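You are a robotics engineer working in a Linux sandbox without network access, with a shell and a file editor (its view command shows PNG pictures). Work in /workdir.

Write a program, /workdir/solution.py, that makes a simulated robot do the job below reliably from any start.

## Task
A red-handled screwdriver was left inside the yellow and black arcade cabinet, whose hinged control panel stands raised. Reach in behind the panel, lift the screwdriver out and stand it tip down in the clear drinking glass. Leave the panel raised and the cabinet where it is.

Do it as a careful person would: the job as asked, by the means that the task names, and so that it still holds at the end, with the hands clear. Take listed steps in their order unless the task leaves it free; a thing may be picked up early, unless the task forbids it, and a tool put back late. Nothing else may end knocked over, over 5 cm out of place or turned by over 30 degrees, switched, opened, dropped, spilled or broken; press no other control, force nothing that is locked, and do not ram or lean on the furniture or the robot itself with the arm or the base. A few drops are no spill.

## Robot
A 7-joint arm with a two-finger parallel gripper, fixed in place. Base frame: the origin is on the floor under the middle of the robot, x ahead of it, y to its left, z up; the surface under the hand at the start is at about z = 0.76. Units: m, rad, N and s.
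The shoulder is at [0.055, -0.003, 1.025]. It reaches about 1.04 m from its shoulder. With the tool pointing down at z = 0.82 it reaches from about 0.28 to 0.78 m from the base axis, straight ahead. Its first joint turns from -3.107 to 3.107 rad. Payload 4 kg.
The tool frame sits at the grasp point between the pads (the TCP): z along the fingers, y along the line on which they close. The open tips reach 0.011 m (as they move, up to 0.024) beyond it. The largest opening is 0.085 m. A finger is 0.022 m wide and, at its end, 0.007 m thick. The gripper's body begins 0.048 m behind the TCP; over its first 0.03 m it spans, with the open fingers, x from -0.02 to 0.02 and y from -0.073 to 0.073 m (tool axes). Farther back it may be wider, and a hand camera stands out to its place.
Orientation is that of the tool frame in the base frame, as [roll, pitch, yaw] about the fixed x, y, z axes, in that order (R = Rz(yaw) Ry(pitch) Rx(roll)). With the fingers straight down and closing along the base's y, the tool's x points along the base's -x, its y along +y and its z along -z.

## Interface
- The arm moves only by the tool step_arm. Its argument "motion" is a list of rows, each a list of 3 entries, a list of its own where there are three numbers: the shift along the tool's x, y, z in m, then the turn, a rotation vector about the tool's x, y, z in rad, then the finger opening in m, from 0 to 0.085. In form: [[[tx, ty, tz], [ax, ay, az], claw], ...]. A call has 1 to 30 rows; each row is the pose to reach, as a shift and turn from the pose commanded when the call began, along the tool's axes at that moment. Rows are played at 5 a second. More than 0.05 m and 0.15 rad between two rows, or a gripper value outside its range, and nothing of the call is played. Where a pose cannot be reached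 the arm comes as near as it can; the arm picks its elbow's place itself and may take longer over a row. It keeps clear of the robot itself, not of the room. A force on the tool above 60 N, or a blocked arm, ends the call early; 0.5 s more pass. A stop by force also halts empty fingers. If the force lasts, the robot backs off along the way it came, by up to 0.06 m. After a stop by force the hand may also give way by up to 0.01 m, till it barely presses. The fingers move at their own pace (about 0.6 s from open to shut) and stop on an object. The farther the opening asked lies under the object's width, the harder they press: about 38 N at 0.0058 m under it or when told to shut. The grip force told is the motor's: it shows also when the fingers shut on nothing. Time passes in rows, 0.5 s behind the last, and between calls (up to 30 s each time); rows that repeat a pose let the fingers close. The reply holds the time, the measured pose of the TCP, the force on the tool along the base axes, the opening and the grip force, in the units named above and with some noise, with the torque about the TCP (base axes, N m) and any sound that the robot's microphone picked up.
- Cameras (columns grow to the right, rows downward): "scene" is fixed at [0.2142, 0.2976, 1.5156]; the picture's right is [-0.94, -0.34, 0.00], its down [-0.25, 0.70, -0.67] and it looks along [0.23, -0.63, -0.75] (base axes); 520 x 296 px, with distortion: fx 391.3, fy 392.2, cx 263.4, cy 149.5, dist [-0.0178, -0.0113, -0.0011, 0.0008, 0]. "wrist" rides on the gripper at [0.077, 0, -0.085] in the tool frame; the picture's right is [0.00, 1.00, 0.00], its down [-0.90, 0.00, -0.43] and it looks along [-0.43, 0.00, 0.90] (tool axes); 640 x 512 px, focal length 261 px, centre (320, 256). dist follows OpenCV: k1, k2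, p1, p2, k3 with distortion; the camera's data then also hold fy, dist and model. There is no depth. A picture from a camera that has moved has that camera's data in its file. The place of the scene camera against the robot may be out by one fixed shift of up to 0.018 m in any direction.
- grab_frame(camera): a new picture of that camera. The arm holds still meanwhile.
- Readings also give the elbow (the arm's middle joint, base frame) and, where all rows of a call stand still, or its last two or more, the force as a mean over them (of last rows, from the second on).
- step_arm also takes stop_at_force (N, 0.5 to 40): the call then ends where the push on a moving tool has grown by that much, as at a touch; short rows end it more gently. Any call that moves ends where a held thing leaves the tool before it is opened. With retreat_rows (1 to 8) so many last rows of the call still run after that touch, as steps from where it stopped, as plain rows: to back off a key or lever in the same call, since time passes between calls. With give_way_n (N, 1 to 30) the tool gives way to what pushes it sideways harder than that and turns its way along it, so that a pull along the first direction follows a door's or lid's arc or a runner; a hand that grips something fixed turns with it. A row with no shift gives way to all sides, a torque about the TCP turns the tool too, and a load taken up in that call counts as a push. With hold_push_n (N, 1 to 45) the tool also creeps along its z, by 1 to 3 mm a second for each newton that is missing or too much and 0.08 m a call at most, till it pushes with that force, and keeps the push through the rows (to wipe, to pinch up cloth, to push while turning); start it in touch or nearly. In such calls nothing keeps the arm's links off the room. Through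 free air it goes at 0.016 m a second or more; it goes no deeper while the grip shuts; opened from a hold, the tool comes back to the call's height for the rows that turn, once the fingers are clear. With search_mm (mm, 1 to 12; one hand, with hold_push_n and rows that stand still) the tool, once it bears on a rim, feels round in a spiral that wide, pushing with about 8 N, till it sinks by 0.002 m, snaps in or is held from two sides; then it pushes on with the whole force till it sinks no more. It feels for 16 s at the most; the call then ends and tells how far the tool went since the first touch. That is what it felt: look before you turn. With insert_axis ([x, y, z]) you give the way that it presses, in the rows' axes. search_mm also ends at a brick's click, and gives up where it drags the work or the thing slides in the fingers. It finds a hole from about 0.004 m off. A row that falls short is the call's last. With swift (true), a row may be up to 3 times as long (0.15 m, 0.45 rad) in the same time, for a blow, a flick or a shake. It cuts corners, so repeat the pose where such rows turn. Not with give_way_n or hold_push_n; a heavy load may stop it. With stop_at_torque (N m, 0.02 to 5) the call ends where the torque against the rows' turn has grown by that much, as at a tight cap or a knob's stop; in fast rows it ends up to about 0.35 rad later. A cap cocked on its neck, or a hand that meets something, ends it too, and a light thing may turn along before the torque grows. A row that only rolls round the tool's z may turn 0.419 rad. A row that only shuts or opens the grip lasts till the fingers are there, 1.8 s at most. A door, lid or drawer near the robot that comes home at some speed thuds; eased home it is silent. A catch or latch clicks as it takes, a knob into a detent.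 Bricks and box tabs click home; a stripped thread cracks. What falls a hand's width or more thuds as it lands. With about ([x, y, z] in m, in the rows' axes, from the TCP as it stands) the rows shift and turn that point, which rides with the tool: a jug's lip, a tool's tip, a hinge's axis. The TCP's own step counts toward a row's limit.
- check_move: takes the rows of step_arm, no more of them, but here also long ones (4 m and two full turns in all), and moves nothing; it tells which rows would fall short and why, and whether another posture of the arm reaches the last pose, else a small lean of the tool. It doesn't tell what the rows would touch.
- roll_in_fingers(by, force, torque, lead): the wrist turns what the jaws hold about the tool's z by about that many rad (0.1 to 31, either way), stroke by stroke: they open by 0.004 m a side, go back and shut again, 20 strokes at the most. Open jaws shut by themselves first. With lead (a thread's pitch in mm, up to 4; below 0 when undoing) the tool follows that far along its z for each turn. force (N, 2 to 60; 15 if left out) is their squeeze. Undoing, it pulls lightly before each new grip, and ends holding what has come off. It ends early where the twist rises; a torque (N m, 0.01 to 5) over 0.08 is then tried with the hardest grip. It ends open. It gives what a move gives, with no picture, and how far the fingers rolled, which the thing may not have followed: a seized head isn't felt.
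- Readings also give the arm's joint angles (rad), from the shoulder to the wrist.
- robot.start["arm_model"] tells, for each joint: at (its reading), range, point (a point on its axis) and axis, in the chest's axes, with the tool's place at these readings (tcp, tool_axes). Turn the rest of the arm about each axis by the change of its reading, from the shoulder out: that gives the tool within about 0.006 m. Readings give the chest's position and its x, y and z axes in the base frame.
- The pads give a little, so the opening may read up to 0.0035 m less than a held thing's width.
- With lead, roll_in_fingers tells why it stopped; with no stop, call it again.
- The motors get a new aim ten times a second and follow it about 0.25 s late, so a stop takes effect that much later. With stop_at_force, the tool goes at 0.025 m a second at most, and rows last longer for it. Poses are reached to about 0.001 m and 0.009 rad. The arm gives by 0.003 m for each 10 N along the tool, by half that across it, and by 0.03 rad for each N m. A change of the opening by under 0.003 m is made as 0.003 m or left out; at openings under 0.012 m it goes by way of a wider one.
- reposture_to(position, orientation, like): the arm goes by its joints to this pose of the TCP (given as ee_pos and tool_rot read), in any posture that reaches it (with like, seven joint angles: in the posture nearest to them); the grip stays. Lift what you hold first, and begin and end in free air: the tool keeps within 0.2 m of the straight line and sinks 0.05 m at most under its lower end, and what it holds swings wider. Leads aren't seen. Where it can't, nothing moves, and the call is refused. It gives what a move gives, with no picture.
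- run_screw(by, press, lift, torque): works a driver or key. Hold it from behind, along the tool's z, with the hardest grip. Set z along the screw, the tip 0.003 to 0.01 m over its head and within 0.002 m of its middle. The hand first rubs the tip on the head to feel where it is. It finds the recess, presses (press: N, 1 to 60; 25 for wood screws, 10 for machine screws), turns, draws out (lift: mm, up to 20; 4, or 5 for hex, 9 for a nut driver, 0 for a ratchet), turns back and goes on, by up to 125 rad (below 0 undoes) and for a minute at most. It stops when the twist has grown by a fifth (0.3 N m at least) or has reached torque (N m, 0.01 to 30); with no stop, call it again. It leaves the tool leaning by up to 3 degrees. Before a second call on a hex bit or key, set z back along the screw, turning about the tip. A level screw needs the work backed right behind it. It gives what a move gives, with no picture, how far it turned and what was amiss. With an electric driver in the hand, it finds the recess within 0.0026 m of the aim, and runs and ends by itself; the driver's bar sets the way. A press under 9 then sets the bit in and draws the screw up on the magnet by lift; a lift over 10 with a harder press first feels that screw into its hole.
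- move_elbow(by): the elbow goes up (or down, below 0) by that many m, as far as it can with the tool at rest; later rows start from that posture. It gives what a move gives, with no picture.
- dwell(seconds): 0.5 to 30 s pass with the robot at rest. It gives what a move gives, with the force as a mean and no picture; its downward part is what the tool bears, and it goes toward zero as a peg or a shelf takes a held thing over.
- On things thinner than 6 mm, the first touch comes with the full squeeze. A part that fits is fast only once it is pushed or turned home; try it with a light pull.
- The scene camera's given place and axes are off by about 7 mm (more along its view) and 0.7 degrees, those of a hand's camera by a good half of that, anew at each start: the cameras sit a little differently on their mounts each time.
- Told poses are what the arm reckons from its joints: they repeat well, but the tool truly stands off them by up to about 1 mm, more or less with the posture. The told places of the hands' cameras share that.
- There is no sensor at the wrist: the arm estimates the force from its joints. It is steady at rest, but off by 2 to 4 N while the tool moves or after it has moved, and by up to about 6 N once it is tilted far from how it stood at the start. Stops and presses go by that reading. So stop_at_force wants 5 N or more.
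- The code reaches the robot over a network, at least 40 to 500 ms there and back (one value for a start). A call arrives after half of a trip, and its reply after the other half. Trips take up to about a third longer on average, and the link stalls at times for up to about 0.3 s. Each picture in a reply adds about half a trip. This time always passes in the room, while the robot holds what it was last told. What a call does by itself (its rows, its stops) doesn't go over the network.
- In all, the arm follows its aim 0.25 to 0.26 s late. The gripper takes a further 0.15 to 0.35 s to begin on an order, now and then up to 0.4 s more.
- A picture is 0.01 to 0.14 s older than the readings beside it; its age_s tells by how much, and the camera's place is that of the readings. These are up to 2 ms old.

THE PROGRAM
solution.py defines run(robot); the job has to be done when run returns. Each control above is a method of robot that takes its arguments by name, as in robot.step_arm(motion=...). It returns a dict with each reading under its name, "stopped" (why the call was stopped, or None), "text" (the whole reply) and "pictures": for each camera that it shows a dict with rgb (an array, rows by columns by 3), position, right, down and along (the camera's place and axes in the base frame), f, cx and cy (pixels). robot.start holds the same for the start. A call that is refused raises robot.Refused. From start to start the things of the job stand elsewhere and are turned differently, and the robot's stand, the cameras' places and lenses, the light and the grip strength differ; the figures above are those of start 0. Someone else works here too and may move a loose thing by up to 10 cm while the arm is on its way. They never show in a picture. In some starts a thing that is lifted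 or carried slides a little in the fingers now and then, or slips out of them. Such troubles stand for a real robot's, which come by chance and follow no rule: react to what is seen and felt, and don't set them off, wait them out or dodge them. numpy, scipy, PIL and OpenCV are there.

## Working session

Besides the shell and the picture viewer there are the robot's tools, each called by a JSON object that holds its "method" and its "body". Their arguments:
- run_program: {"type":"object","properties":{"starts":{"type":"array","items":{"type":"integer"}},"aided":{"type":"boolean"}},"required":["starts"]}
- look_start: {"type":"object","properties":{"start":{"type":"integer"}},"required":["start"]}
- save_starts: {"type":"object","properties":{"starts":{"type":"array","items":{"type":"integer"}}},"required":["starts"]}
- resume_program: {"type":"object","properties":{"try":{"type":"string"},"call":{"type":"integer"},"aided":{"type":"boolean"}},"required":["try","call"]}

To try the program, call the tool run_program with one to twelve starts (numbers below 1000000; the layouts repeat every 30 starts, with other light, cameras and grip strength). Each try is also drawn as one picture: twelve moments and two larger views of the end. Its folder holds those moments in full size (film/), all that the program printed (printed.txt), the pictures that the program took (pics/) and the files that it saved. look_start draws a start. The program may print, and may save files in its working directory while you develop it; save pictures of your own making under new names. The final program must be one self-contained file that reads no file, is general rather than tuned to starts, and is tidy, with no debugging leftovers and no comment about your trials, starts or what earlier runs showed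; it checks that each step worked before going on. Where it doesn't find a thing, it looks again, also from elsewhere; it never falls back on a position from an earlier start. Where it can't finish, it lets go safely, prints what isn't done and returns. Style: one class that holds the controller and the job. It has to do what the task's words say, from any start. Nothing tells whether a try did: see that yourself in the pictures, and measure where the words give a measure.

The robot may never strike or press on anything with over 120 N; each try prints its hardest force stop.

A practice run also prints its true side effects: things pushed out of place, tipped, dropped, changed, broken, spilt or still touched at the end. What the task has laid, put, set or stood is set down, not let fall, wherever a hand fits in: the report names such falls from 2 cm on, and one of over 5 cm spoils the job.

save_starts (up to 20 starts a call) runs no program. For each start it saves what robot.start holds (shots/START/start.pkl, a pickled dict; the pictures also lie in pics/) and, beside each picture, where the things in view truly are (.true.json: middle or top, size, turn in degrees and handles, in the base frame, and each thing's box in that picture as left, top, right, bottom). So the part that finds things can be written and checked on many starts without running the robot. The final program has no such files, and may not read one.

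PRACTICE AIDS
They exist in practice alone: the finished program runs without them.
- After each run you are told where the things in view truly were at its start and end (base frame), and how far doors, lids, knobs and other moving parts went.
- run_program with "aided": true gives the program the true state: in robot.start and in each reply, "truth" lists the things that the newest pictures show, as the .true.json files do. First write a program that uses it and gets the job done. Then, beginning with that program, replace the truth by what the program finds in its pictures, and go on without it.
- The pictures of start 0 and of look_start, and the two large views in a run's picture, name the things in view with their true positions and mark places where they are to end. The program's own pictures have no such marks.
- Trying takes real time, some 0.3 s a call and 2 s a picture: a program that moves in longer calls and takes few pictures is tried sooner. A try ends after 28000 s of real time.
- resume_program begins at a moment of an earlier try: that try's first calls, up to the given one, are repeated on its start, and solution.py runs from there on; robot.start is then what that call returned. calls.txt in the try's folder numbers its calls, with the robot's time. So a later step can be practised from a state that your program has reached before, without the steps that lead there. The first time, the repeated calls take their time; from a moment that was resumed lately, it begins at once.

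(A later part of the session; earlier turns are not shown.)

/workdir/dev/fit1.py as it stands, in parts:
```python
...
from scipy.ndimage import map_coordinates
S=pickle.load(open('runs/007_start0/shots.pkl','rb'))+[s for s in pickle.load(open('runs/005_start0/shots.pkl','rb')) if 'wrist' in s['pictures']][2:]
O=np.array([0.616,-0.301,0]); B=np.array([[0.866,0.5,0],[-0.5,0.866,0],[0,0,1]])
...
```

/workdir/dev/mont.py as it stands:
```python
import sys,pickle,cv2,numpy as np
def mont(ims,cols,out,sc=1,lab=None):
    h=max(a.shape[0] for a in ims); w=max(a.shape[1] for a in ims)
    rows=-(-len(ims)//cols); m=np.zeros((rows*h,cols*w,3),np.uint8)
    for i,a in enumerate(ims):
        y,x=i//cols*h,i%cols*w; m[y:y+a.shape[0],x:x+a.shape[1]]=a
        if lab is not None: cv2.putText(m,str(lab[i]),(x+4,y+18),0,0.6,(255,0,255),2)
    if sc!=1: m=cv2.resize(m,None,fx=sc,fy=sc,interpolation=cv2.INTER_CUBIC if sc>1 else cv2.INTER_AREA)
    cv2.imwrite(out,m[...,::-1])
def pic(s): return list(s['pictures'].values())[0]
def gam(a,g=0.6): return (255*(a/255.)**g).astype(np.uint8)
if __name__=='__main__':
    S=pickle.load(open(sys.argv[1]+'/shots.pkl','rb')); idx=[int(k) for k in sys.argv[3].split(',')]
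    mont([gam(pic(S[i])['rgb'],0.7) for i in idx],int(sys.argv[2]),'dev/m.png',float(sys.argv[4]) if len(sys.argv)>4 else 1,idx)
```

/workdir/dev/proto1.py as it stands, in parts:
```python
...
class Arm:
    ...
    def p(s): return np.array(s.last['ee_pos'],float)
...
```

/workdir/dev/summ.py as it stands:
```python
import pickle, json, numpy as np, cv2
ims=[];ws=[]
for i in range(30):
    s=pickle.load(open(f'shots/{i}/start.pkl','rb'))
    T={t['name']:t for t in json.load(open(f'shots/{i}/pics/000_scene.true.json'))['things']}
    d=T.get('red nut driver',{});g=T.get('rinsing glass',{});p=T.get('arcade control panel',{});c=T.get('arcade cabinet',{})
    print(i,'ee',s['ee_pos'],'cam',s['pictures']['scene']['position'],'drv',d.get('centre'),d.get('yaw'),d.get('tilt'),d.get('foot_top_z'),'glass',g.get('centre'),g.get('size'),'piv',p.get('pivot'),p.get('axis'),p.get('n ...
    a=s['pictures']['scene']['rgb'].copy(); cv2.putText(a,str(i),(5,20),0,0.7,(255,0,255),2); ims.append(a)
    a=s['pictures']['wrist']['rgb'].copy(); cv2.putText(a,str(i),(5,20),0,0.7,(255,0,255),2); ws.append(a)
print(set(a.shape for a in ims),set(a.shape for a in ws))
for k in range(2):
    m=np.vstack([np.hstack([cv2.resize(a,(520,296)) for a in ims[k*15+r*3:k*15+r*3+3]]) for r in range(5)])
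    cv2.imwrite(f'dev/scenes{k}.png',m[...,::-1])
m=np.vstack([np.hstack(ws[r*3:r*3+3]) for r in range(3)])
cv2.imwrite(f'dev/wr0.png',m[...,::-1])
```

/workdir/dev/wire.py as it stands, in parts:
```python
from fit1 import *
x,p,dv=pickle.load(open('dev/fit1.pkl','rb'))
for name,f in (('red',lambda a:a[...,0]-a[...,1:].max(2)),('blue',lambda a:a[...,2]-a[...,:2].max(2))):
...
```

{"method": "run_program", "body": {"starts": [0], "aided": true}}

```text
start 0: the program ran to its end; ended at 33 s after 17 calls; force stops 0; side effects: red driver is still touched; picture: runs/008_start0/film.png
truly, at the start (base frame, m): red nut driver middle [0.661, -0.236, 0.793], turned -90.0 degrees; beaker top [0.393, -0.07, 0.772], turned 62.0 degrees; microfibre cloth middle [0.352, -0.423, 0.763], its own corners [[0.188, -0.253, 0.763], [0.185, -0.577, 0.764], [0.508, -0.585, 0.765], [0.51, -0.262, 0.767]], 100% lying open; joystick middle [0.526, -0.255, 0.888], turned to -0.9 degrees (shut 0.0, open -12.0); y button middle [0.609, -0.348, 0.914], slid to -0.0 (shut 0.0, open 0.003); arcade control panel middle [0.601, -0.301, 0.893], turned to 75.0 degrees (shut 0.0, open 75.0); b button middle [0.616, -0.346, 0.876], slid to -0.0 (shut 0.0, open 0.003); rinsing glass middle [0.393, -0.07, 0.806], turned 62.0 degrees; a button middle [0.634, -0.379, 0.881], slid to -0.0 (shut 0.0, open 0.003); start button middle [0.596, -0.276, 0.811], slid to -0.0 (shut 0.0, open 0.003)
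truly, at the end (base frame, m): red nut driver middle [0.656, -0.241, 0.994], turned -117.0 degrees; arcade cabinet middle [0.709, -0.247, 0.959], turned -60.0 degrees; arcade control panel middle [0.601, -0.301, 0.893], turned to 75.0 degrees (shut 0.0, open 75.0); joystick middle [0.526, -0.255, 0.888], turned to -0.9 degrees (shut 0.0, open -12.0); coin button middle [0.629, -0.08, 0.875], slid to -0.0 (shut 0.0, open 0.003); screen link lead middle [0.736, -0.036, 0.988]; thin white cable middle [0.768, -0.021, 0.865]; speaker cord middle [0.844, -0.467, 1.056]; long flat screwdriver middle [0.966, -0.184, 1.092], turned -90.0 degrees; barrel plug middle [0.669, 0.017, 0.767], turned -139.0 degrees; long cross screwdriver middle [0.966, -0.132, 1.094], turned -75.0 degrees; usb extension cable middle [0.683, -0.527, 0.769], turned 149.0 degrees; rinsing glass middle [0.393, -0.07, 0.806], turned 62.0 degrees; circuit board middle [0.609, 0.048, 0.769], turned -38.0 degrees; board power plug middle [0.652, 0.059, 0.767], turned -38.0 degrees; video plug middle [0.641, 0.075, 0.768], turned -38.0 degrees
truly, parts that move: joystick turns from 0 (shut) to -12 (open) degrees: -0.9 at the start, -0.9 to -0.9 on the way, -0.9 at the end; y button slides from 0 (shut) to 3 (open) mm: -0 at the start, -0 to -0 on the way, -0 at the end; arcade control panel turns from 0 (shut) to 75 (open) degrees: 75 at the start, 75 to 75 on the way, 75 at the end; b button slides from 0 (shut) to 3 (open) mm: -0 at the start, -0 to -0 on the way, -0 at the end; a button slides from 0 (shut) to 3 (open) mm: -0 at the start, -0 to -0 on the way, -0 at the end; start button slides from 0 (shut) to 3 (open) mm: -0 at the start, -0 to -0 on the way, -0 at the end; r button slides from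 0 (shut) to 3 (open) mm: -0 at the start, -0 to -0 on the way, -0 at the end; select button slides from 0 (shut) to 3 (open) mm: -0 at the start, -0 to -0 on the way, -0 at the end
t 8.2 err [0.1 0.6 0.2] [-5.7 -0.4 -0.6] F [-0.4, -1.9, 0.1] w 0.0446 0.0 [-0.831, 0.67, -0.517, 1.087, 0.166, 1.288, -0.525] None
t 9.8 err [ 0.  -0.3 -0.5] [1.  0.7 1.2] F [-1.4, -0.8, 0.7] w 0.0446 0.1 [-0.737, 0.777, -0.59, 0.962, 0.222, 1.304, -0.234] None
shot 0 wrist {'name': 'red nut driver', 'centre': [0.661, -0.236, 0.793], 'size': [0.025, 0.025, 0.134], 'yaw': -90.0, 'tilt': 87, 'foot_top_z': [0.776, 0.811]}
t 15.9 err [-0.5  1.   0.4] [ 5.3 -2.8  4.2] F [0.2, -0.9, 1.2] w 0.0446 0.2 [-0.632, 0.946, -0.511, 1.002, 0.337, 1.225, -0.236] None
shot 1 wrist {'name': 'red nut driver', 'centre': [0.661, -0.236, 0.793], 'size': [0.025, 0.025, 0.134], 'yaw': -90.0, 'tilt': 87, 'foot_top_z': [0.776, 0.811]}
t 19.7 err [-0.4 -0.6  0.1] [-1.6  1.1 -3. ] F [-0.9, -2.8, 0.6] w 0.0446 0.0 [-0.597, 0.981, -0.428, 1.147, 0.38, 0.991, -0.363] None
shot 2 wrist {'name': 'red nut driver', 'centre': [0.661, -0.236, 0.793], 'size': [0.025, 0.025, 0.134], 'yaw': -90.0, 'tilt': 87, 'foot_top_z': [0.776, 0.811]}
shot 3 scene {'name': 'red nut driver', 'centre': [0.661, -0.236, 0.793], 'size': [0.025, 0.025, 0.134], 'yaw': -90.0, 'tilt': 87, 'foot_top_z': [0.776, 0.811]}
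grip 0.0155 37.9 [-0.9, -2.5, 0.4] None
shot 4 wrist {'name': 'red nut driver', 'centre': [0.657, -0.24, 0.793], 'size': [0.025, 0.025, 0.134], 'yaw': -118.0, 'tilt': 87, 'foot_top_z': [0.772, 0.814]}
t 23.4 err [-0.1  1.3 -0.3] [-0.5  2.7  1.3] F [-3.1, -0.4, -2.1] w 0.0155 38.0 [-0.588, 1.004, -0.44, 1.021, 0.351, 1.159, -0.316] None
shot 5 wrist {'name': 'red nut driver', 'centre': [0.656, -0.239, 0.813], 'size': [0.025, 0.025, 0.134], 'yaw': -110.0, 'tilt': 80, 'foot_top_z': [0.784, 0.843]}
t 26.4 err [ 0.7 -1.2  0.7] [-2.7 -3.3 -6.1] F [-0.9, -0.4, -0.3] w 0.0155 38.0 [-0.63, 0.946, -0.51, 0.997, 0.346, 1.225, -0.248] None
shot 6 wrist {'name': 'red nut driver', 'centre': [0.658, -0.237, 0.864], 'size': [0.025, 0.025, 0.134], 'yaw': -108.0, 'tilt': 81, 'foot_top_z': [0.837, 0.892]}
t 32.5 err [ 0.  -1.   0.2] [ 8.   4.6 -0.2] F [-0.2, -1.0, -2.1] w 0.0155 38.1 [-0.731, 0.778, -0.576, 0.949, 0.208, 1.314, -0.227] None
shot 7 wrist {'name': 'red nut driver', 'centre': [0.656, -0.241, 0.994], 'size': [0.025, 0.025, 0.134], 'yaw': -117.0, 'tilt': 87, 'foot_top_z': [0.974, 1.015]}
shot 8 scene {'name': 'red nut driver', 'centre': [0.656, -0.241, 0.994], 'size': [0.025, 0.025, 0.134], 'yaw': -117.0, 'tilt': 87, 'foot_top_z': [0.974, 1.015]}
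```

```bash
cd /workdir; python dev/mont.py runs/008_start0 3 1,2,4,5,6,7 0.8
```

```text
(no output)
```

View /workdir/dev/m.png

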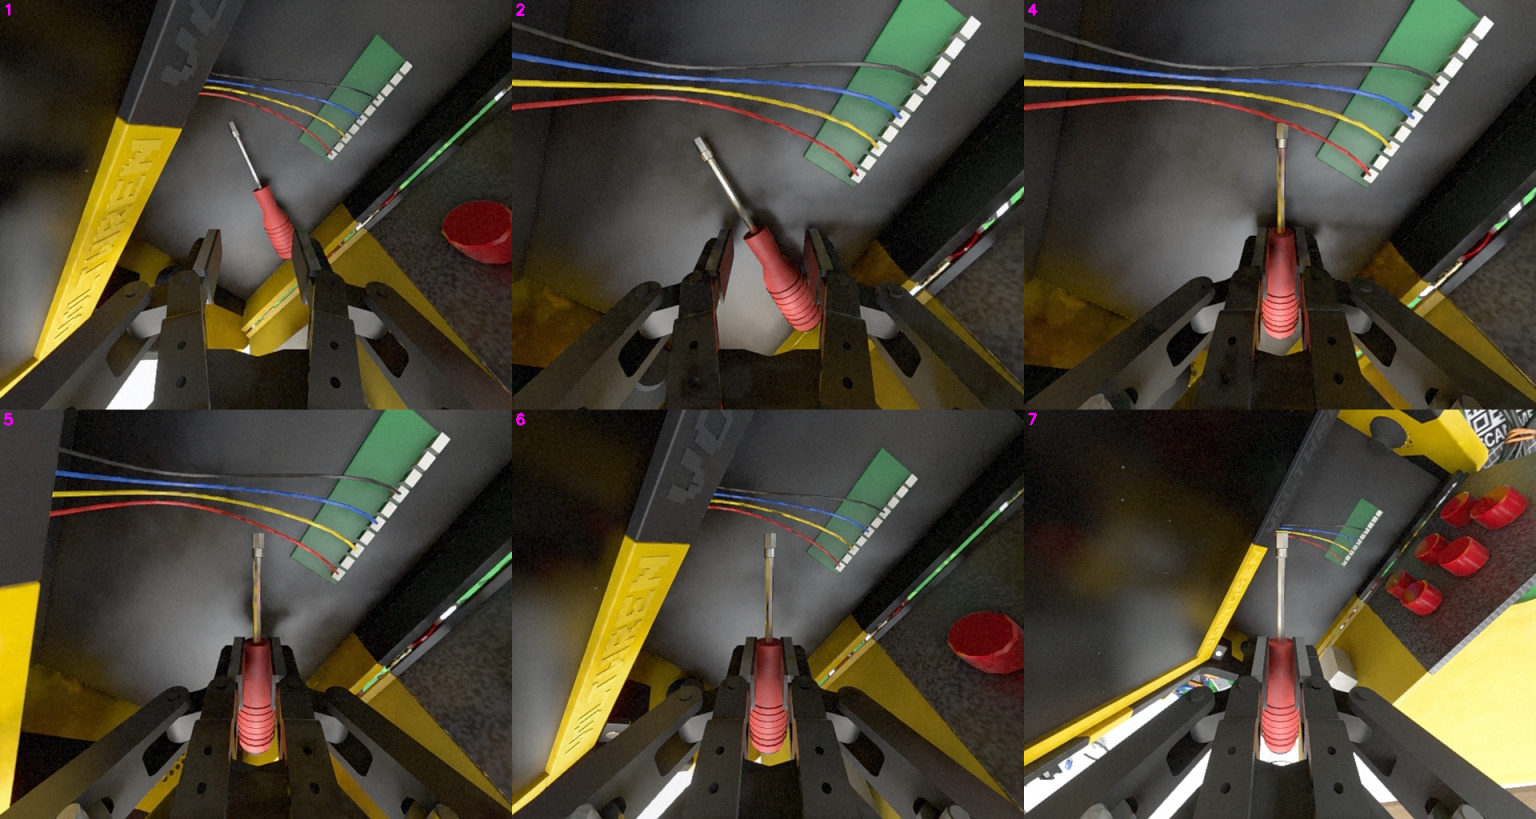

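```bash
cd /workdir; cat > dev/ortho.py <<'EOF'
import sys,pickle,cv2,numpy as np
from mont import *
def ortho(p,x0=-0.1,x1=0.8,y0=-0.7,y1=0.7,h=0.002,z=0.76):
    X,Y=np.meshgrid(np.arange(x1,x0,-h),np.arange(y1,y0,-h),indexing='ij'); P=np.stack([X,Y,0*X+z],-1)-p['position']
    q=P@np.array([p['right'],p['down'],p['along']]).T; d=np.maximum(q[...,2],1e-3)
    return cv2.remap(p['rgb'],(q[...,0]/d*p['f']+p['cx']).astype('f4'),(q[...,1]/d*p.get('fy',p['f'])+p['cy']).astype('f4'),cv2.INTER_LINEAR)
if __name__=='__main__':
    S=pickle.load(open('runs/008_start0/shots.pkl','rb')); print([s['ee_pos'] for s in S],[s['tool_rot'] for s in S])
    S=pickle.load(open('runs/005_start0/shots.pkl','rb'))
    ims=[ortho(pic(S[i])) for i in (0,1)]+[ortho(pickle.load(open(f'shots/{k}/start.pkl','rb'))['pictures'][c]) for k,c in ((12,'scene'),(12,'wrist'),(27,'scene'),(27,'wrist'))]
    mont(ims,2,'dev/m.png')
EOF
python dev/ortho.py; python dev/summ.py | head -40
```

```text
[[0.6495, -0.241, 1.0096], [0.6528, -0.2343, 0.8805], [0.6534, -0.2386, 0.8102], [0.6534, -0.2386, 0.8102], [0.6535, -0.2384, 0.81], [0.6526, -0.2379, 0.8298], [0.654, -0.2365, 0.8808], [0.6495, -0.2417, 1.0103], [0.6495, -0.2417, 1.0103]] [[-2.92, -0.147, -0.543], [-3.044, -0.04, -0.454], [-3.091, -0.087, -0.531], [-3.091, -0.087, -0.531], [-3.091, -0.087, -0.531], [-3.091, -0.018, -0.52], [-3.051, -0.044, -0.464], [-2.916, -0.14, -0.545], [-2.916, -0.14, -0.545]]
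0 ee [0.2477, -0.3507, 1.0762] cam [0.2142 0.2976 1.5156] drv [0.661, -0.236, 0.793] -90.0 87 [0.776, 0.811] glass [0.393, -0.07, 0.806] [0.08, 0.078, 0.092] piv [0.616, -0.301, 0.821] [0.5, -0.87, 0.0] 75.0 cab None None None
1 ee [0.4538, -0.074, 1.0889] cam [0.3671 0.3692 1.5039] drv [0.661, -0.186, 0.793] -90.0 87 [0.776, 0.811] glass [0.419, -0.066, 0.806] [0.08, 0.078, 0.092] piv [0.616, -0.251, 0.821] [0.5, -0.87, 0.0] 75.0 cab [0.709, -0.197, 0.959] [0.357, 0.23, 0.398] -60.0
2 ee [0.1421, -0.3482, 1.0889] cam [ 0.5961 -0.8464  1.8885] drv [0.661, -0.286, 0.793] -90.0 87 [0.776, 0.811] glass [0.255, -0.166, 0.806] [0.08, 0.078, 0.092] piv None None None cab None None None
3 ee [0.2592, -0.3287, 1.0743] cam [0.5062 0.3691 1.4485] drv [0.661, -0.236, 0.793] -90.0 87 [0.776, 0.811] glass [0.357, -0.17, 0.806] [0.08, 0.078, 0.092] piv [0.616, -0.301, 0.821] [0.5, -0.87, 0.0] 75.0 cab None None None
4 ee [0.5191, 0.1602, 0.9906] cam [0.2337 0.4789 1.5045] drv [0.661, -0.236, 0.793] -90.0 87 [0.776, 0.811] glass None None piv None None None cab None None None
5 ee [0.5379, 0.0745, 1.0091] cam [0.1407 0.5689 1.3768] drv [0.661, -0.236, 0.793] -90.0 87 [0.776, 0.811] glass None None piv None None None cab None None None
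6 ee [0.3645, -0.3205, 1.0636] cam [0.1871 0.4728 1.8205] drv [0.661, -0.236, 0.793] -90.0 87 [0.776, 0.811] glass [0.39, -0.091, 0.806] [0.08, 0.078, 0.092] piv [0.616, -0.301, 0.821] [0.5, -0.87, 0.0] 75.0 cab [0.709, -0.247, 0.959] [0.357, 0.23, 0.398] -60.0
7 ee [0.4826, 0.0017, 1.0173] cam [ 0.6923 -0.713   1.8447] drv [0.661, -0.236, 0.793] -90.0 87 [0.776, 0.811] glass [0.397, -0.148, 0.806] [0.08, 0.078, 0.092] piv [0.616, -0.301, 0.821] [0.5, -0.87, 0.0] 75.0 cab [0.709, -0.247, 0.959] [0.357, 0.23, 0.398] -60.0
8 ee [0.3075, -0.3421, 1.0412] cam [0.202  0.3224 1.4084] drv [0.711, -0.186, 0.793] -90.0 87 [0.776, 0.811] glass [0.435, -0.146, 0.806] [0.08, 0.078, 0.092] piv [0.666, -0.251, 0.821] [0.5, -0.87, 0.0] 75.0 cab None None None
9 ee [0.463, -0.2333, 1.0616] cam [ 0.7371 -0.6411  1.5048] drv [0.661, -0.286, 0.793] -90.0 87 [0.776, 0.811] glass [0.289, -0.247, 0.806] [0.08, 0.078, 0.092] piv [0.616, -0.351, 0.821] [0.5, -0.87, 0.0] 75.0 cab [0.709, -0.297, 0.959] [0.357, 0.23, 0.398] -60.0
10 ee [0.4485, 0.0982, 1.0609] cam [ 0.6255 -0.5541  1.4986] drv [0.661, -0.186, 0.793] -90.0 87 [0.776, 0.811] glass [0.387, -0.025, 0.806] [0.08, 0.078, 0.092] piv [0.616, -0.251, 0.821] [0.5, -0.87, 0.0] 75.0 cab None None None
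11 ee [0.1355, -0.4398, 1.0404] cam [0.4593 0.3466 1.509 ] drv [0.661, -0.336, 0.793] -90.0 87 [0.776, 0.811] glass [0.276, -0.178, 0.806] [0.08, 0.078, 0.092] piv None None None cab None None None
12 ee [0.434, -0.1527, 1.0586] cam [ 0.6998 -0.9629  1.382 ] drv [0.661, -0.536, 0.793] -90.0 87 [0.776, 0.811] glass [0.318, -0.431, 0.806] [0.08, 0.078, 0.092] piv None None None cab None None None
13 ee [0.288, -0.3583, 1.0884] cam [0.3536 0.3606 1.4274] drv [0.661, -0.236, 0.793] -90.0 87 [0.776, 0.811] glass [0.384, -0.173, 0.806] [0.08, 0.078, 0.092] piv [0.616, -0.301, 0.821] [0.5, -0.87, 0.0] 75.0 cab None None None
14 ee [0.2366, -0.3942, 1.0851] cam [ 0.6576 -0.6734  1.5862] drv [0.661, -0.236, 0.793] -90.0 87 [0.776, 0.811] glass [0.233, -0.192, 0.806] [0.08, 0.078, 0.092] piv [0.616, -0.301, 0.821] [0.5, -0.87, 0.0] 75.0 cab None None None
15 ee [0.5345, -0.0978, 1.0053] cam [ 0.6516 -0.7137  1.4716] drv [0.661, -0.286, 0.793] -90.0 87 [0.776, 0.811] glass None None piv [0.616, -0.351, 0.821] [0.5, -0.87, 0.0] 75.0 cab [0.709, -0.297, 0.959] [0.357, 0.23, 0.398] -60.0
16 ee [0.5401, 0.0587, 0.9863] cam [ 0.8462 -0.8426  1.7106] drv [0.661, -0.236, 0.793] -90.0 87 [0.776, 0.811] glass None None piv None None None cab None None None
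17 ee [0.1028, -0.362, 1.0936] cam [0.407  0.3023 1.543 ] drv [0.661, -0.286, 0.793] -90.0 87 [0.776, 0.811] glass [0.253, -0.234, 0.806] [0.08, 0.078, 0.092] piv None None None cab None None None
18 ee [0.4366, -0.1688, 1.0878] cam [0.0685 0.4613 1.4274] drv [0.661, -0.186, 0.793] -90.0 87 [0.776, 0.811] glass [0.289, -0.041, 0.806] [0.08, 0.078, 0.092] piv [0.616, -0.251, 0.821] [0.5, -0.87, 0.0] 75.0 cab [0.709, -0.197, 0.959] [0.357, 0.23, 0.398] -60.0
19 ee [0.2955, -0.413, 1.0105] cam [0.2246 0.3242 1.4649] drv [0.661, -0.236, 0.793] -90.0 87 [0.776, 0.811] glass [0.329, -0.175, 0.806] [0.08, 0.078, 0.092] piv [0.616, -0.301, 0.821] [0.5, -0.87, 0.0] 75.0 cab None None None
20 ee [0.3034, -0.3412, 1.0792] cam [0.6256 0.55   1.3382] drv [0.711, -0.186, 0.793] -90.0 87 [0.776, 0.811] glass [0.357, -0.001, 0.806] [0.08, 0.078, 0.092] piv [0.666, -0.251, 0.821] [0.5, -0.87, 0.0] 75.0 cab None None None
21 ee [0.4756, -0.2628, 1.0134] cam [0.0758 0.701  1.717 ] drv [0.661, -0.236, 0.793] -90.0 87 [0.776, 0.811] glass [0.232, -0.094, 0.806] [0.08, 0.078, 0.092] piv [0.616, -0.301, 0.821] [0.5, -0.87, 0.0] 75.0 cab [0.709, -0.247, 0.959] [0.357, 0.23, 0.398] -60.0
22 ee [0.4774, 0.2601, 1.0607] cam [ 0.572  -0.5487  1.4892] drv [0.661, -0.186, 0.793] -90.0 87 [0.776, 0.811] glass None None piv None None None cab None None None
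23 ee [0.465, -0.1036, 1.0446] cam [0.3526 0.3663 1.4707] drv [0.661, -0.286, 0.793] -90.0 87 [0.776, 0.811] glass [0.339, -0.19, 0.806] [0.08, 0.078, 0.092] piv [0.616, -0.351, 0.821] [0.5, -0.87, 0.0] 75.0 cab [0.709, -0.297, 0.959] [0.357, 0.23, 0.398] -60.0
24 ee [0.433, -0.1527, 1.0743] cam [0.1395 0.5188 1.8642] drv [0.661, -0.186, 0.793] -90.0 87 [0.776, 0.811] glass [0.288, -0.094, 0.806] [0.08, 0.078, 0.092] piv [0.616, -0.251, 0.821] [0.5, -0.87, 0.0] 75.0 cab [0.709, -0.197, 0.959] [0.357, 0.23, 0.398] -60.0
25 ee [-0.1321, 0.3521, 1.0904] cam [0.6191 0.7663 1.4076] drv [0.186, 0.711, 0.793] 0.0 87 [0.776, 0.811] glass [0.018, 0.365, 0.806] [0.08, 0.078, 0.092] piv None None None cab None None None
26 ee [0.3666, -0.224, 0.9856] cam [0.265  0.2828 1.5819] drv [0.661, -0.286, 0.793] -90.0 87 [0.776, 0.811] glass [0.315, -0.124, 0.806] [0.08, 0.078, 0.092] piv [0.616, -0.351, 0.821] [0.5, -0.87, 0.0] 75.0 cab [0.709, -0.297, 0.959] [0.357, 0.23, 0.398] -60.0
27 ee [0.4174, 0.225, 1.0828] cam [-0.0223  0.525   1.3225] drv [0.775, 0.442, 0.793] -45.0 87 [0.776, 0.811] glass [0.549, 0.307, 0.806] [0.08, 0.078, 0.092] piv [0.79, 0.365, 0.821] [0.97, -0.26, 0.0] 75.0 cab None None None
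28 ee [0.3807, -0.2494, 1.0122] cam [ 0.3928 -0.933   1.5158] drv [0.661, -0.536, 0.793] -90.0 87 [0.776, 0.811] glass [0.29, -0.411, 0.806] [0.08, 0.078, 0.092] piv [0.616, -0.601, 0.821] [0.5, -0.87, 0.0] 75.0 cab None None None
29 ee [0.2665, -0.3757, 1.0004] cam [0.1549 0.3189 1.4341] drv [0.661, -0.186, 0.793] -90.0 87 [0.776, 0.811] glass [0.41, -0.084, 0.806] [0.08, 0.078, 0.092] piv [0.616, -0.251, 0.821] [0.5, -0.87, 0.0] 75.0 cab None None None
{(296, 520, 3)} {(512, 640, 3)}
```

View /workdir/dev/m.png

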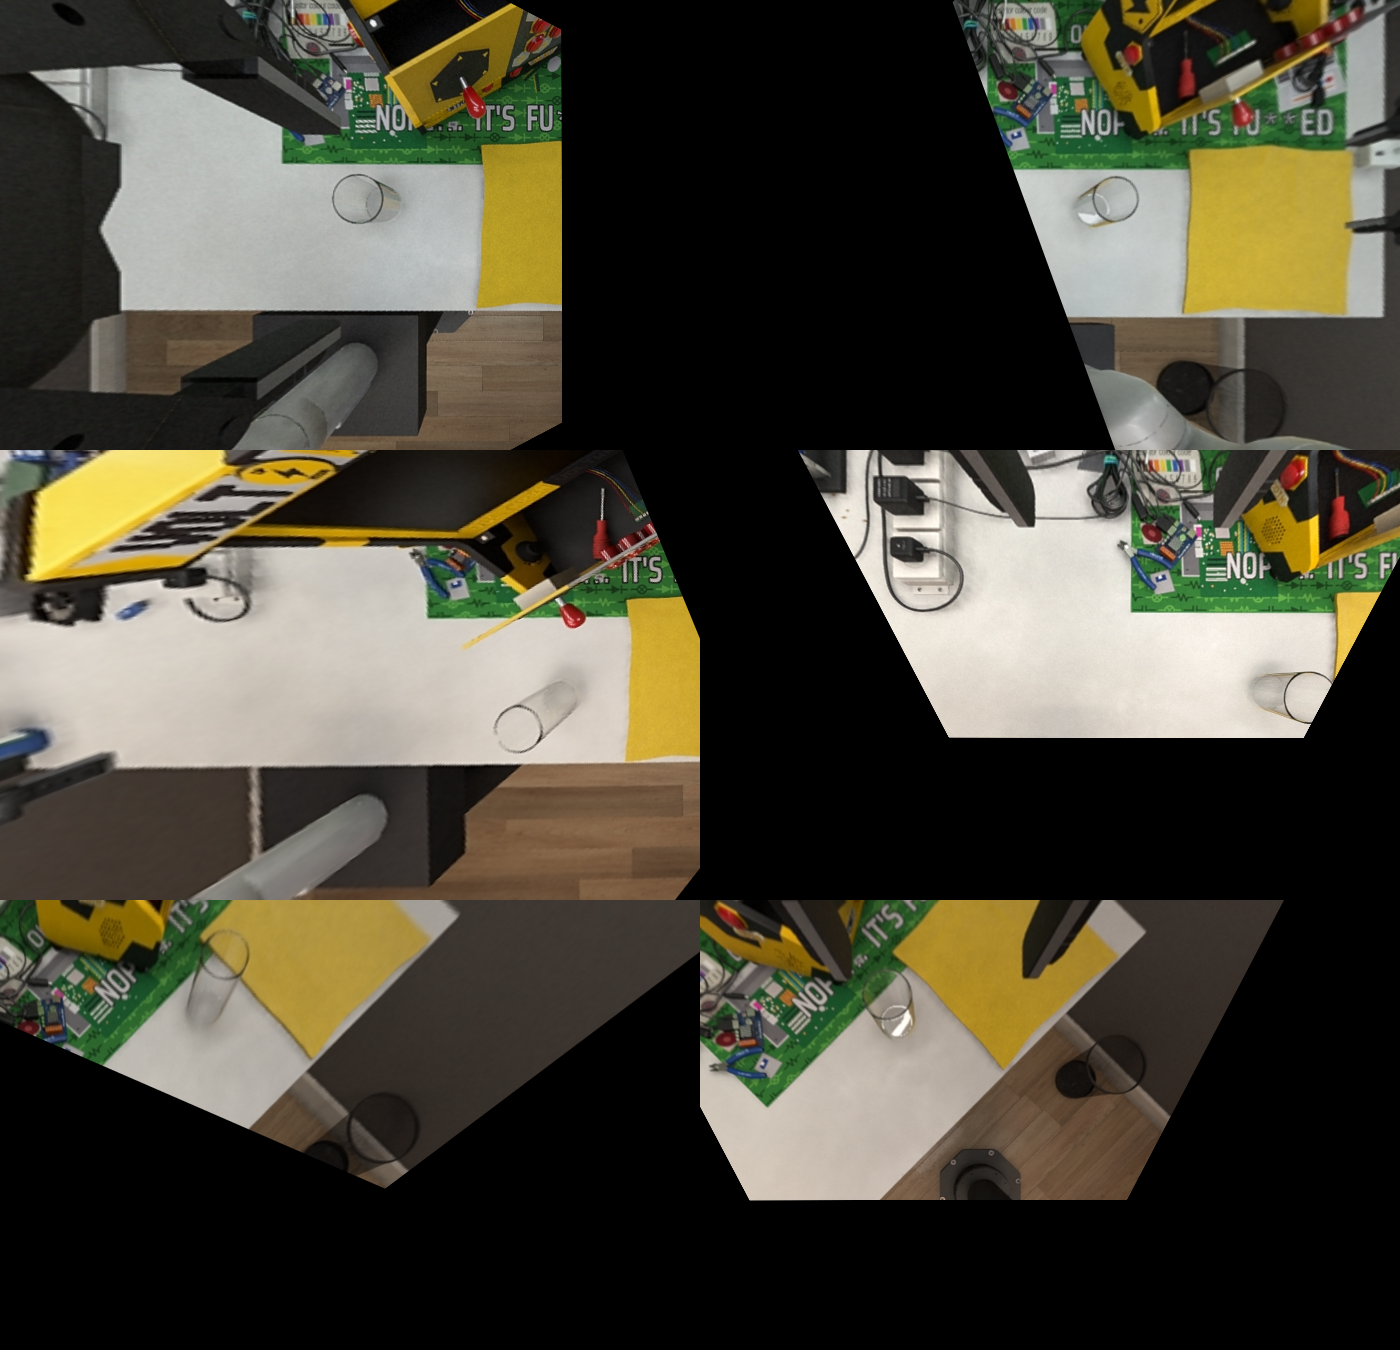

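```bash
cd /workdir; python - <<'EOF'
import pickle,numpy as np
for k in (0,12,25,27):
    s=pickle.load(open(f'shots/{k}/start.pkl','rb')); print(k,s['chest position'],s['chest axes'],s['arm_model']['point'][:2],s['joint angles'],s['tool_rot'],s['opening'])
print(s['arm_model']); print({k:v for k,v in s['pictures']['scene'].items() if k!='rgb'}); print({k:v for k,v in s['pictures']['wrist'].items() if k!='rgb'})
from dev.mont import *
mont([pickle.load(open(f'shots/{k}/start.pkl','rb'))['pictures']['scene']['rgb'] for k in (1,2,4,7,12,16,20,25,27)],3,'dev/m.png',1,(1,2,4,7,12,16,20,25,27))
EOF
```

```text
0 [0.0001, 0.0, 1.0248] [[1.0, -0.0002, 0.0], [0.0002, 1.0, 0.0], [0.0, 0.0, 1.0]] [[0.06, 0.0, -0.1284], [0.0553, -0.0025, 0.0]] [-1.077, 0.209, 0.007, 1.524, -0.002, 1.408, -2.058] [3.141, 0.0, 3.142] 0.0851
12 [0.0, -0.0001, 1.0249] [[1.0, -0.0002, 0.0], [0.0002, 1.0, 0.0], [0.0, 0.0, 1.0]] [[0.06, 0.0, -0.1284], [0.0597, -0.0054, 0.0]] [-0.047, 0.236, 0.443, 1.564, -0.103, 1.365, -2.641] [-3.141, 0.002, 3.14] 0.085
25 [-0.0001, 0.0002, 1.0248] [[1.0, 0.0, 0.0], [0.0, 1.0, 0.0], [0.0, 0.0, 1.0]] [[0.06, 0.0, -0.1284], [0.0652, -0.0014, 0.0]] [1.3, 0.408, -1.152, 1.45, 0.372, 1.52, 0.703] [-3.142, -0.001, -3.142] 0.0853
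27 [0.0001, -0.0002, 1.0249] [[1.0, 0.0004, 0.0], [-0.0004, 1.0, 0.0], [0.0, 0.0, 1.0]] [[0.06, 0.0, -0.1284], [0.0609, -0.0053, 0.0]] [0.178, 0.311, -0.536, 1.414, 0.157, 1.459, 2.433] [3.14, 0.0, -3.139] 0.0851
{'at': [0.17785, 0.31049, -0.53512, 1.41424, 0.15691, 1.4584, 2.43299], 'range': [[-3.05433, 3.05433], [-2.19911, 2.19911], [-3.05433, 3.05433], [0.03491, 2.53073], [-3.05433, 3.05433], [-2.04204, 2.04204], [-3.05433, 3.05433]], 'point': [[0.06, 0.0, -0.1284], [0.0609, -0.0053, 0.0], [0.1253, -0.0002, 0.2003], [0.1846, 0.016, 0.4016], [0.3378, 0.1558, 0.3794], [0.4175, 0.2245, 0.3677], [0.4175, 0.2248, 0.2002]], 'axis': [[0.0, 0.0, 1.0], [-0.1769, 0.9842, 0.0], [-0.3007, -0.0541, -0.9522], [-0.63, 0.7608, 0.1558], [-0.7541, -0.6473, 0.1112], [-0.6513, 0.7588, 0.0004], [-0.0005, -0.001, 1.0]], 'slides': [False, False, False, False, False, False, False], 'tcp': [0.4176, 0.2249, 0.0582], 'tool_axes': [[-1.0, -0.0007, -0.0005], [-0.0007, 1.0, 0.001], [0.0005, 0.001, -1.0]]}
{'position': array([-0.0223,  0.525 ,  1.3225]), 'right': array([-0.3991, -0.9169,  0.    ]), 'down': array([-0.4605,  0.2004, -0.8648]), 'along': array([ 0.7929, -0.3451, -0.5022]), 'f': 391.3, 'cx': 263.4, 'cy': 149.5, 'fy': 392.2, 'dist': array([-0.0178, -0.0113, -0.0011,  0.0008,  0.    ]), 'model': 'radial', 'age_s': 0.075}
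{'position': array([0.3416, 0.2241, 1.1684]), 'right': array([-0.0017,  1.    ,  0.0014]), 'down': array([9.031e-01, 9.000e-04, 4.295e-01]), 'along': array([ 0.4295,  0.0019, -0.9031]), 'f': 261.4, 'cx': 320.0, 'cy': 256.0, 'age_s': 0.092}
```

View /workdir/dev/m.png

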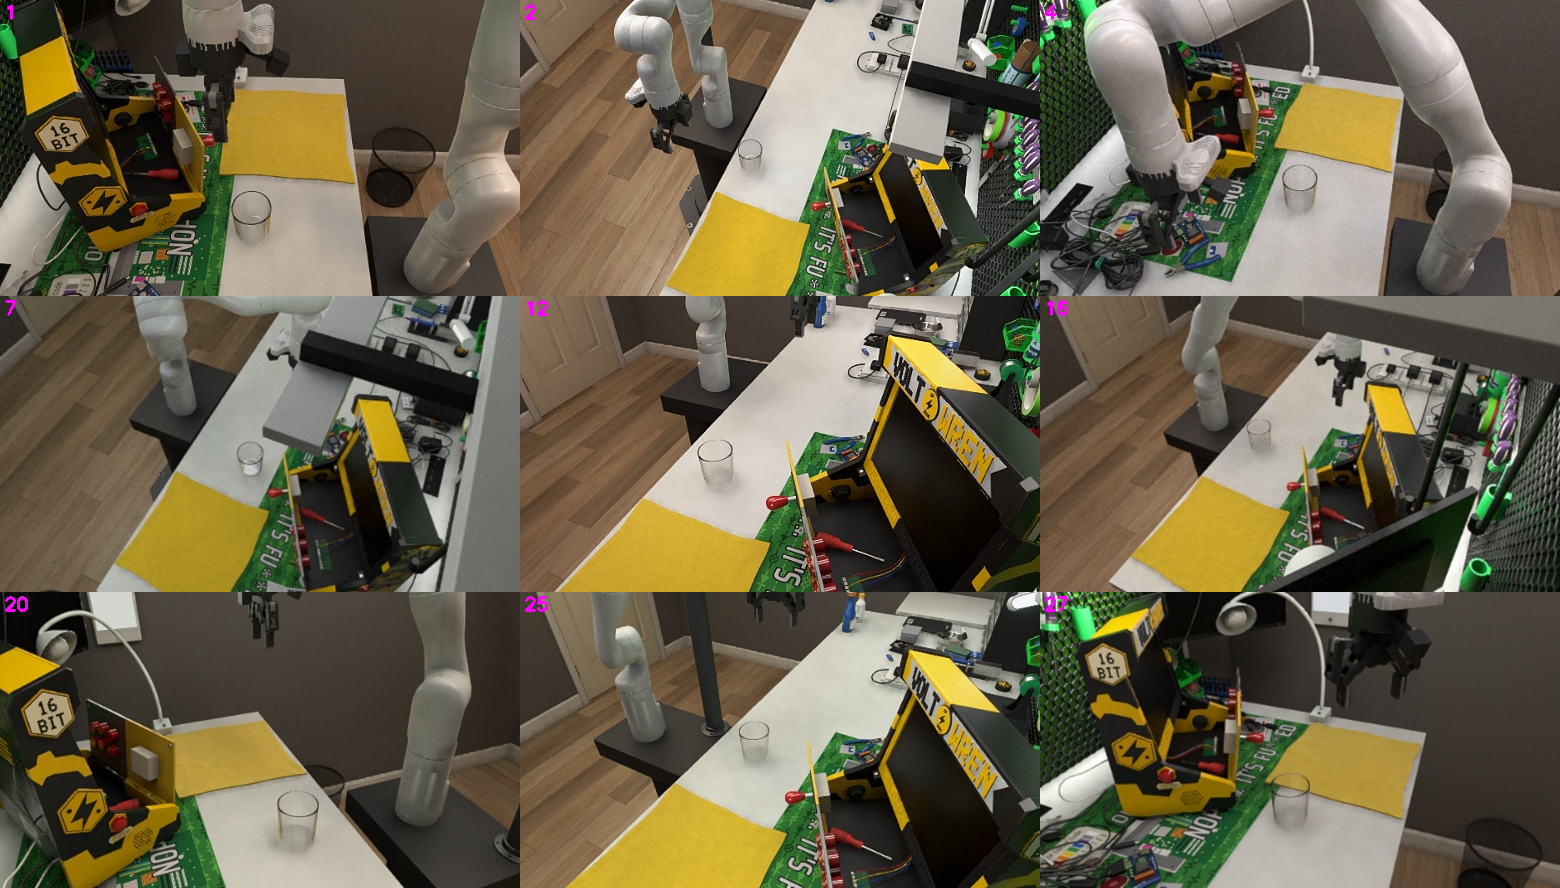

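```bash
cd /workdir; python - <<'EOF'
import pickle,numpy as np
from dev.mont import *
L=lambda k:pickle.load(open(f'shots/{k}/start.pkl','rb'))
def hit(p,x,y,z):
    d=p['along']+p['right']*(x-p['cx'])/p['f']+p['down']*(y-p['cy'])/p['f']; return (p['position']+d*(z-p['position'][2])/d[2]).round(3)
print(hit(L(25)['pictures']['scene'],193,135,0.74),hit(L(25)['pictures']['scene'],128,140,0.74),hit(L(20)['pictures']['scene'],512,255,0.74),hit(L(20)['pictures']['scene'],420,220,0.74))
for k in range(30): print(k,L(k)['joint angles'][2],L(k)['elbow'],end=' | ')
import sys; sys.path.insert(0,'dev')
ims=[]
for k in range(30):
    p=L(k)['pictures']['scene']; a=gam(p['rgb'],0.6).copy()
    for z in (0.74,0.9,1.1,1.3):
        q=np.array([p['right'],p['down'],p['along']])@(np.array([-0.06,0.17,z])-p['position'])
        if q[2]>0: cv2.circle(a,(int(q[0]/q[2]*p['f']+p['cx']),int(q[1]/q[2]*p['f']+p['cy'])),6,(255,0,0),2)
    ims.append(a)
mont(ims,5,'dev/m.png',0.6,range(30))
EOF
```

```text
[-0.063  0.155  0.74 ] [ 0.053 -0.012  0.74 ] [-0.075  0.164  0.74 ] [0.03  0.004 0.74 ]
0 0.007 [0.0969, -0.0791, 1.4359] | 1 0.361 [0.151, 0.0031, 1.4362] | 2 0.007 [0.066, -0.0469, 1.4429] | 3 0.035 [0.0959, -0.0658, 1.439] | 4 -0.827 [0.29, -0.0421, 1.3749] | 5 -0.956 [0.2799, -0.0969, 1.37] | 6 0.026 [0.148, -0.0979, 1.424] | 7 -1.482 [0.2482, -0.206, 1.3401] | 8 0.009 [0.125, -0.0979, 1.429] | 9 0.66 [0.2311, -0.0251, 1.4092] | 10 -1.141 [0.2019, -0.0932, 1.4099] | 11 0.016 [0.079, -0.1381, 1.422] | 12 0.443 [0.1611, -0.0109, 1.4329] | 13 0.003 [0.116, -0.0968, 1.4299] | 14 0.358 [0.132, -0.0988, 1.4269] | 15 0.726 [0.2638, 0.043, 1.3909] | 16 -0.946 [0.2822, -0.1072, 1.3659] | 17 0.007 [0.0611, -0.053, 1.4419] | 18 0.51 [0.167, -0.0109, 1.432] | 19 0.038 [0.1451, -0.1519, 1.4081] | 20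 0.01 [0.118, -0.09, 1.432] | 21 0.508 [0.2511, -0.055, 1.3961] | 22 -0.311 [0.2349, 0.0621, 1.4019] | 23 0.627 [0.1848, 0.0202, 1.4259] | 24 0.452 [0.1571, -0.01, 1.434] | 25 -1.152 [0.1121, 0.153, 1.4129] | 26 0.436 [0.157, -0.0352, 1.433] | 27 -0.536 [0.185, 0.0161, 1.4259] | 28 0.316 [0.1621, -0.0521, 1.4299] | 29 0.0 [0.1202, -0.121, 1.4231] | 
```

View /workdir/dev/m.png

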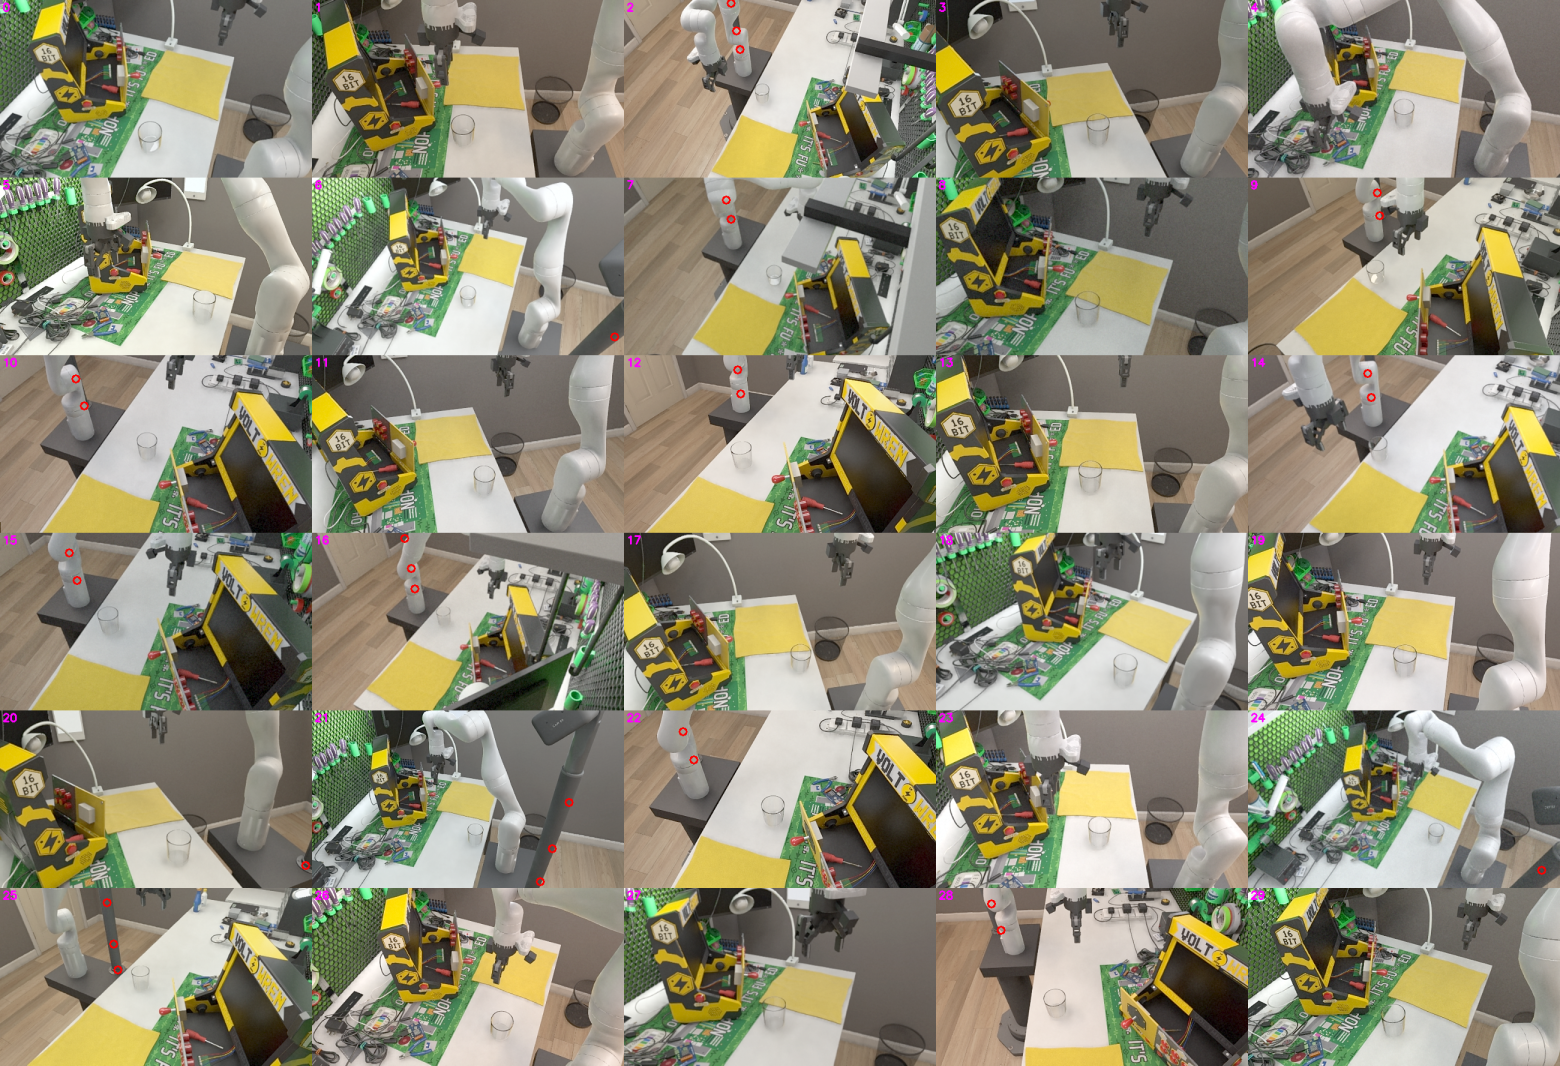

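```bash
cd /workdir; python - <<'EOF'
import pickle,numpy as np,sys,cv2
sys.path.insert(0,'dev')
from mont import *
x,p,dv=pickle.load(open('dev/fit1.pkl','rb')); print(x.round(4),{k:round(float(v),4) for k,v in p.items()})
L=lambda k:pickle.load(open(f'shots/{k}/start.pkl','rb'))
S=pickle.load(open('runs/007_start0/shots.pkl','rb'))
U=np.array([0.866,0.5,0]); V=np.array([-0.5,0.866,0]); Z=np.array([0,0,1.])
def rect(p,O,f,a,b):
    A,B=np.meshgrid(np.arange(*a,0.001),np.arange(b[1],b[0],-0.001)); u,v,z=f(A,B); P=np.r_[O,0]+u[...,None]*U+v[...,None]*V+z[...,None]*Z-p['position']
    q=P@np.array([p['right'],p['down'],p['along']]).T
    im=cv2.remap(gam(p['rgb'],.7),(q[...,0]/q[...,2]*p['f']+p['cx']).astype('f4'),(q[...,1]/q[...,2]*p['f']+p['cy']).astype('f4'),cv2.INTER_LINEAR)
    for t in np.arange(np.ceil(a[0]/.05)*.05,a[1],.05):
        cv2.putText(im,'%.2f'%t,(int((t-a[0])*1000)-12,10),0,0.33,(0,255,255),1)
        for s in np.arange(np.ceil(b[0]/.05)*.05,b[1],.05): cv2.circle(im,(int((t-a[0])*1000),int((b[1]-s)*1000)),1,(0,255,255),-1); cv2.putText(im,'%.2f'%s,(0,int((b[1]-s)*1000)+3),0,0.33,(0,255,255),1)
    return im
sc=lambda k:L(k)['pictures']['scene']
left=lambda A,B:(A,0*A+0.1775,B); right=lambda A,B:(A,0*A-0.1775,B); top=lambda A,B:(B,A,0*A+1.157); pan=lambda A,B:(-0.008-(B-0.821)*0.158,A,B)
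ims=[rect(sc(1),(.616,-.251),left,(-.05,.28),(.74,1.2)),rect(sc(27*0+20),(.666,-.251),left,(-.05,.28),(.74,1.2)),rect(sc(5*0+6),(.616,-.301),left,(-.05,.28),(.74,1.2)),
rect(sc(7),(.616,-.301),top,(-.2,.2),(0.05,.3)),rect(sc(9),(.616,-.351),top,(-.2,.2),(0.05,.3)),rect(sc(12),(.616,-.601),top,(-.2,.2),(0.05,.3)),rect(sc(28),(.616,-.601),pan,(-.2,.2),(0.74,1.0)),rect(pic(S[15]),(.616,-.301),pan,(-.2,.2),(0.74,1.0))]
mont(ims,4,'dev/m.png')
EOF
```

```text
[-0.0004  0.0001 -0.0015  0.0019 -0.0003 -0.0034] {'bbu': 0.1287, 'bbz': 0.8827, 'btu': 0.1355, 'btz': 0.9133, 'split': 0.0005, 'sv': 0.1469, 'stu': 0.1586, 'stz': 1.0611, 'wi': 0.1645, 'wo': 0.1785, 'ptu': -0.0257, 'ptz': 0.9645, 'pou': -0.0306, 'poz': 0.9636, 'pbu': -0.0042, 'pbz': 0.8305, 'pv': 0.1635, 'x1u': -0.0185, 'x1z': 0.9181, 'x2u': 0.0042, 'x2z': 0.9246, 'x3u': 0.0121, 'x3z': 0.8769, 'xl': 0.1151, 'xr': 0.055, 'w1u': 0.0574, 'w1z': 0.8651, 'w0u': 0.0057, 'w0z': 0.8405, 'fu': 0.0081, 'fz': 0.8216, 'wr': -0.1624, 'wro': -0.1765, 'b2u': 0.1348}
```

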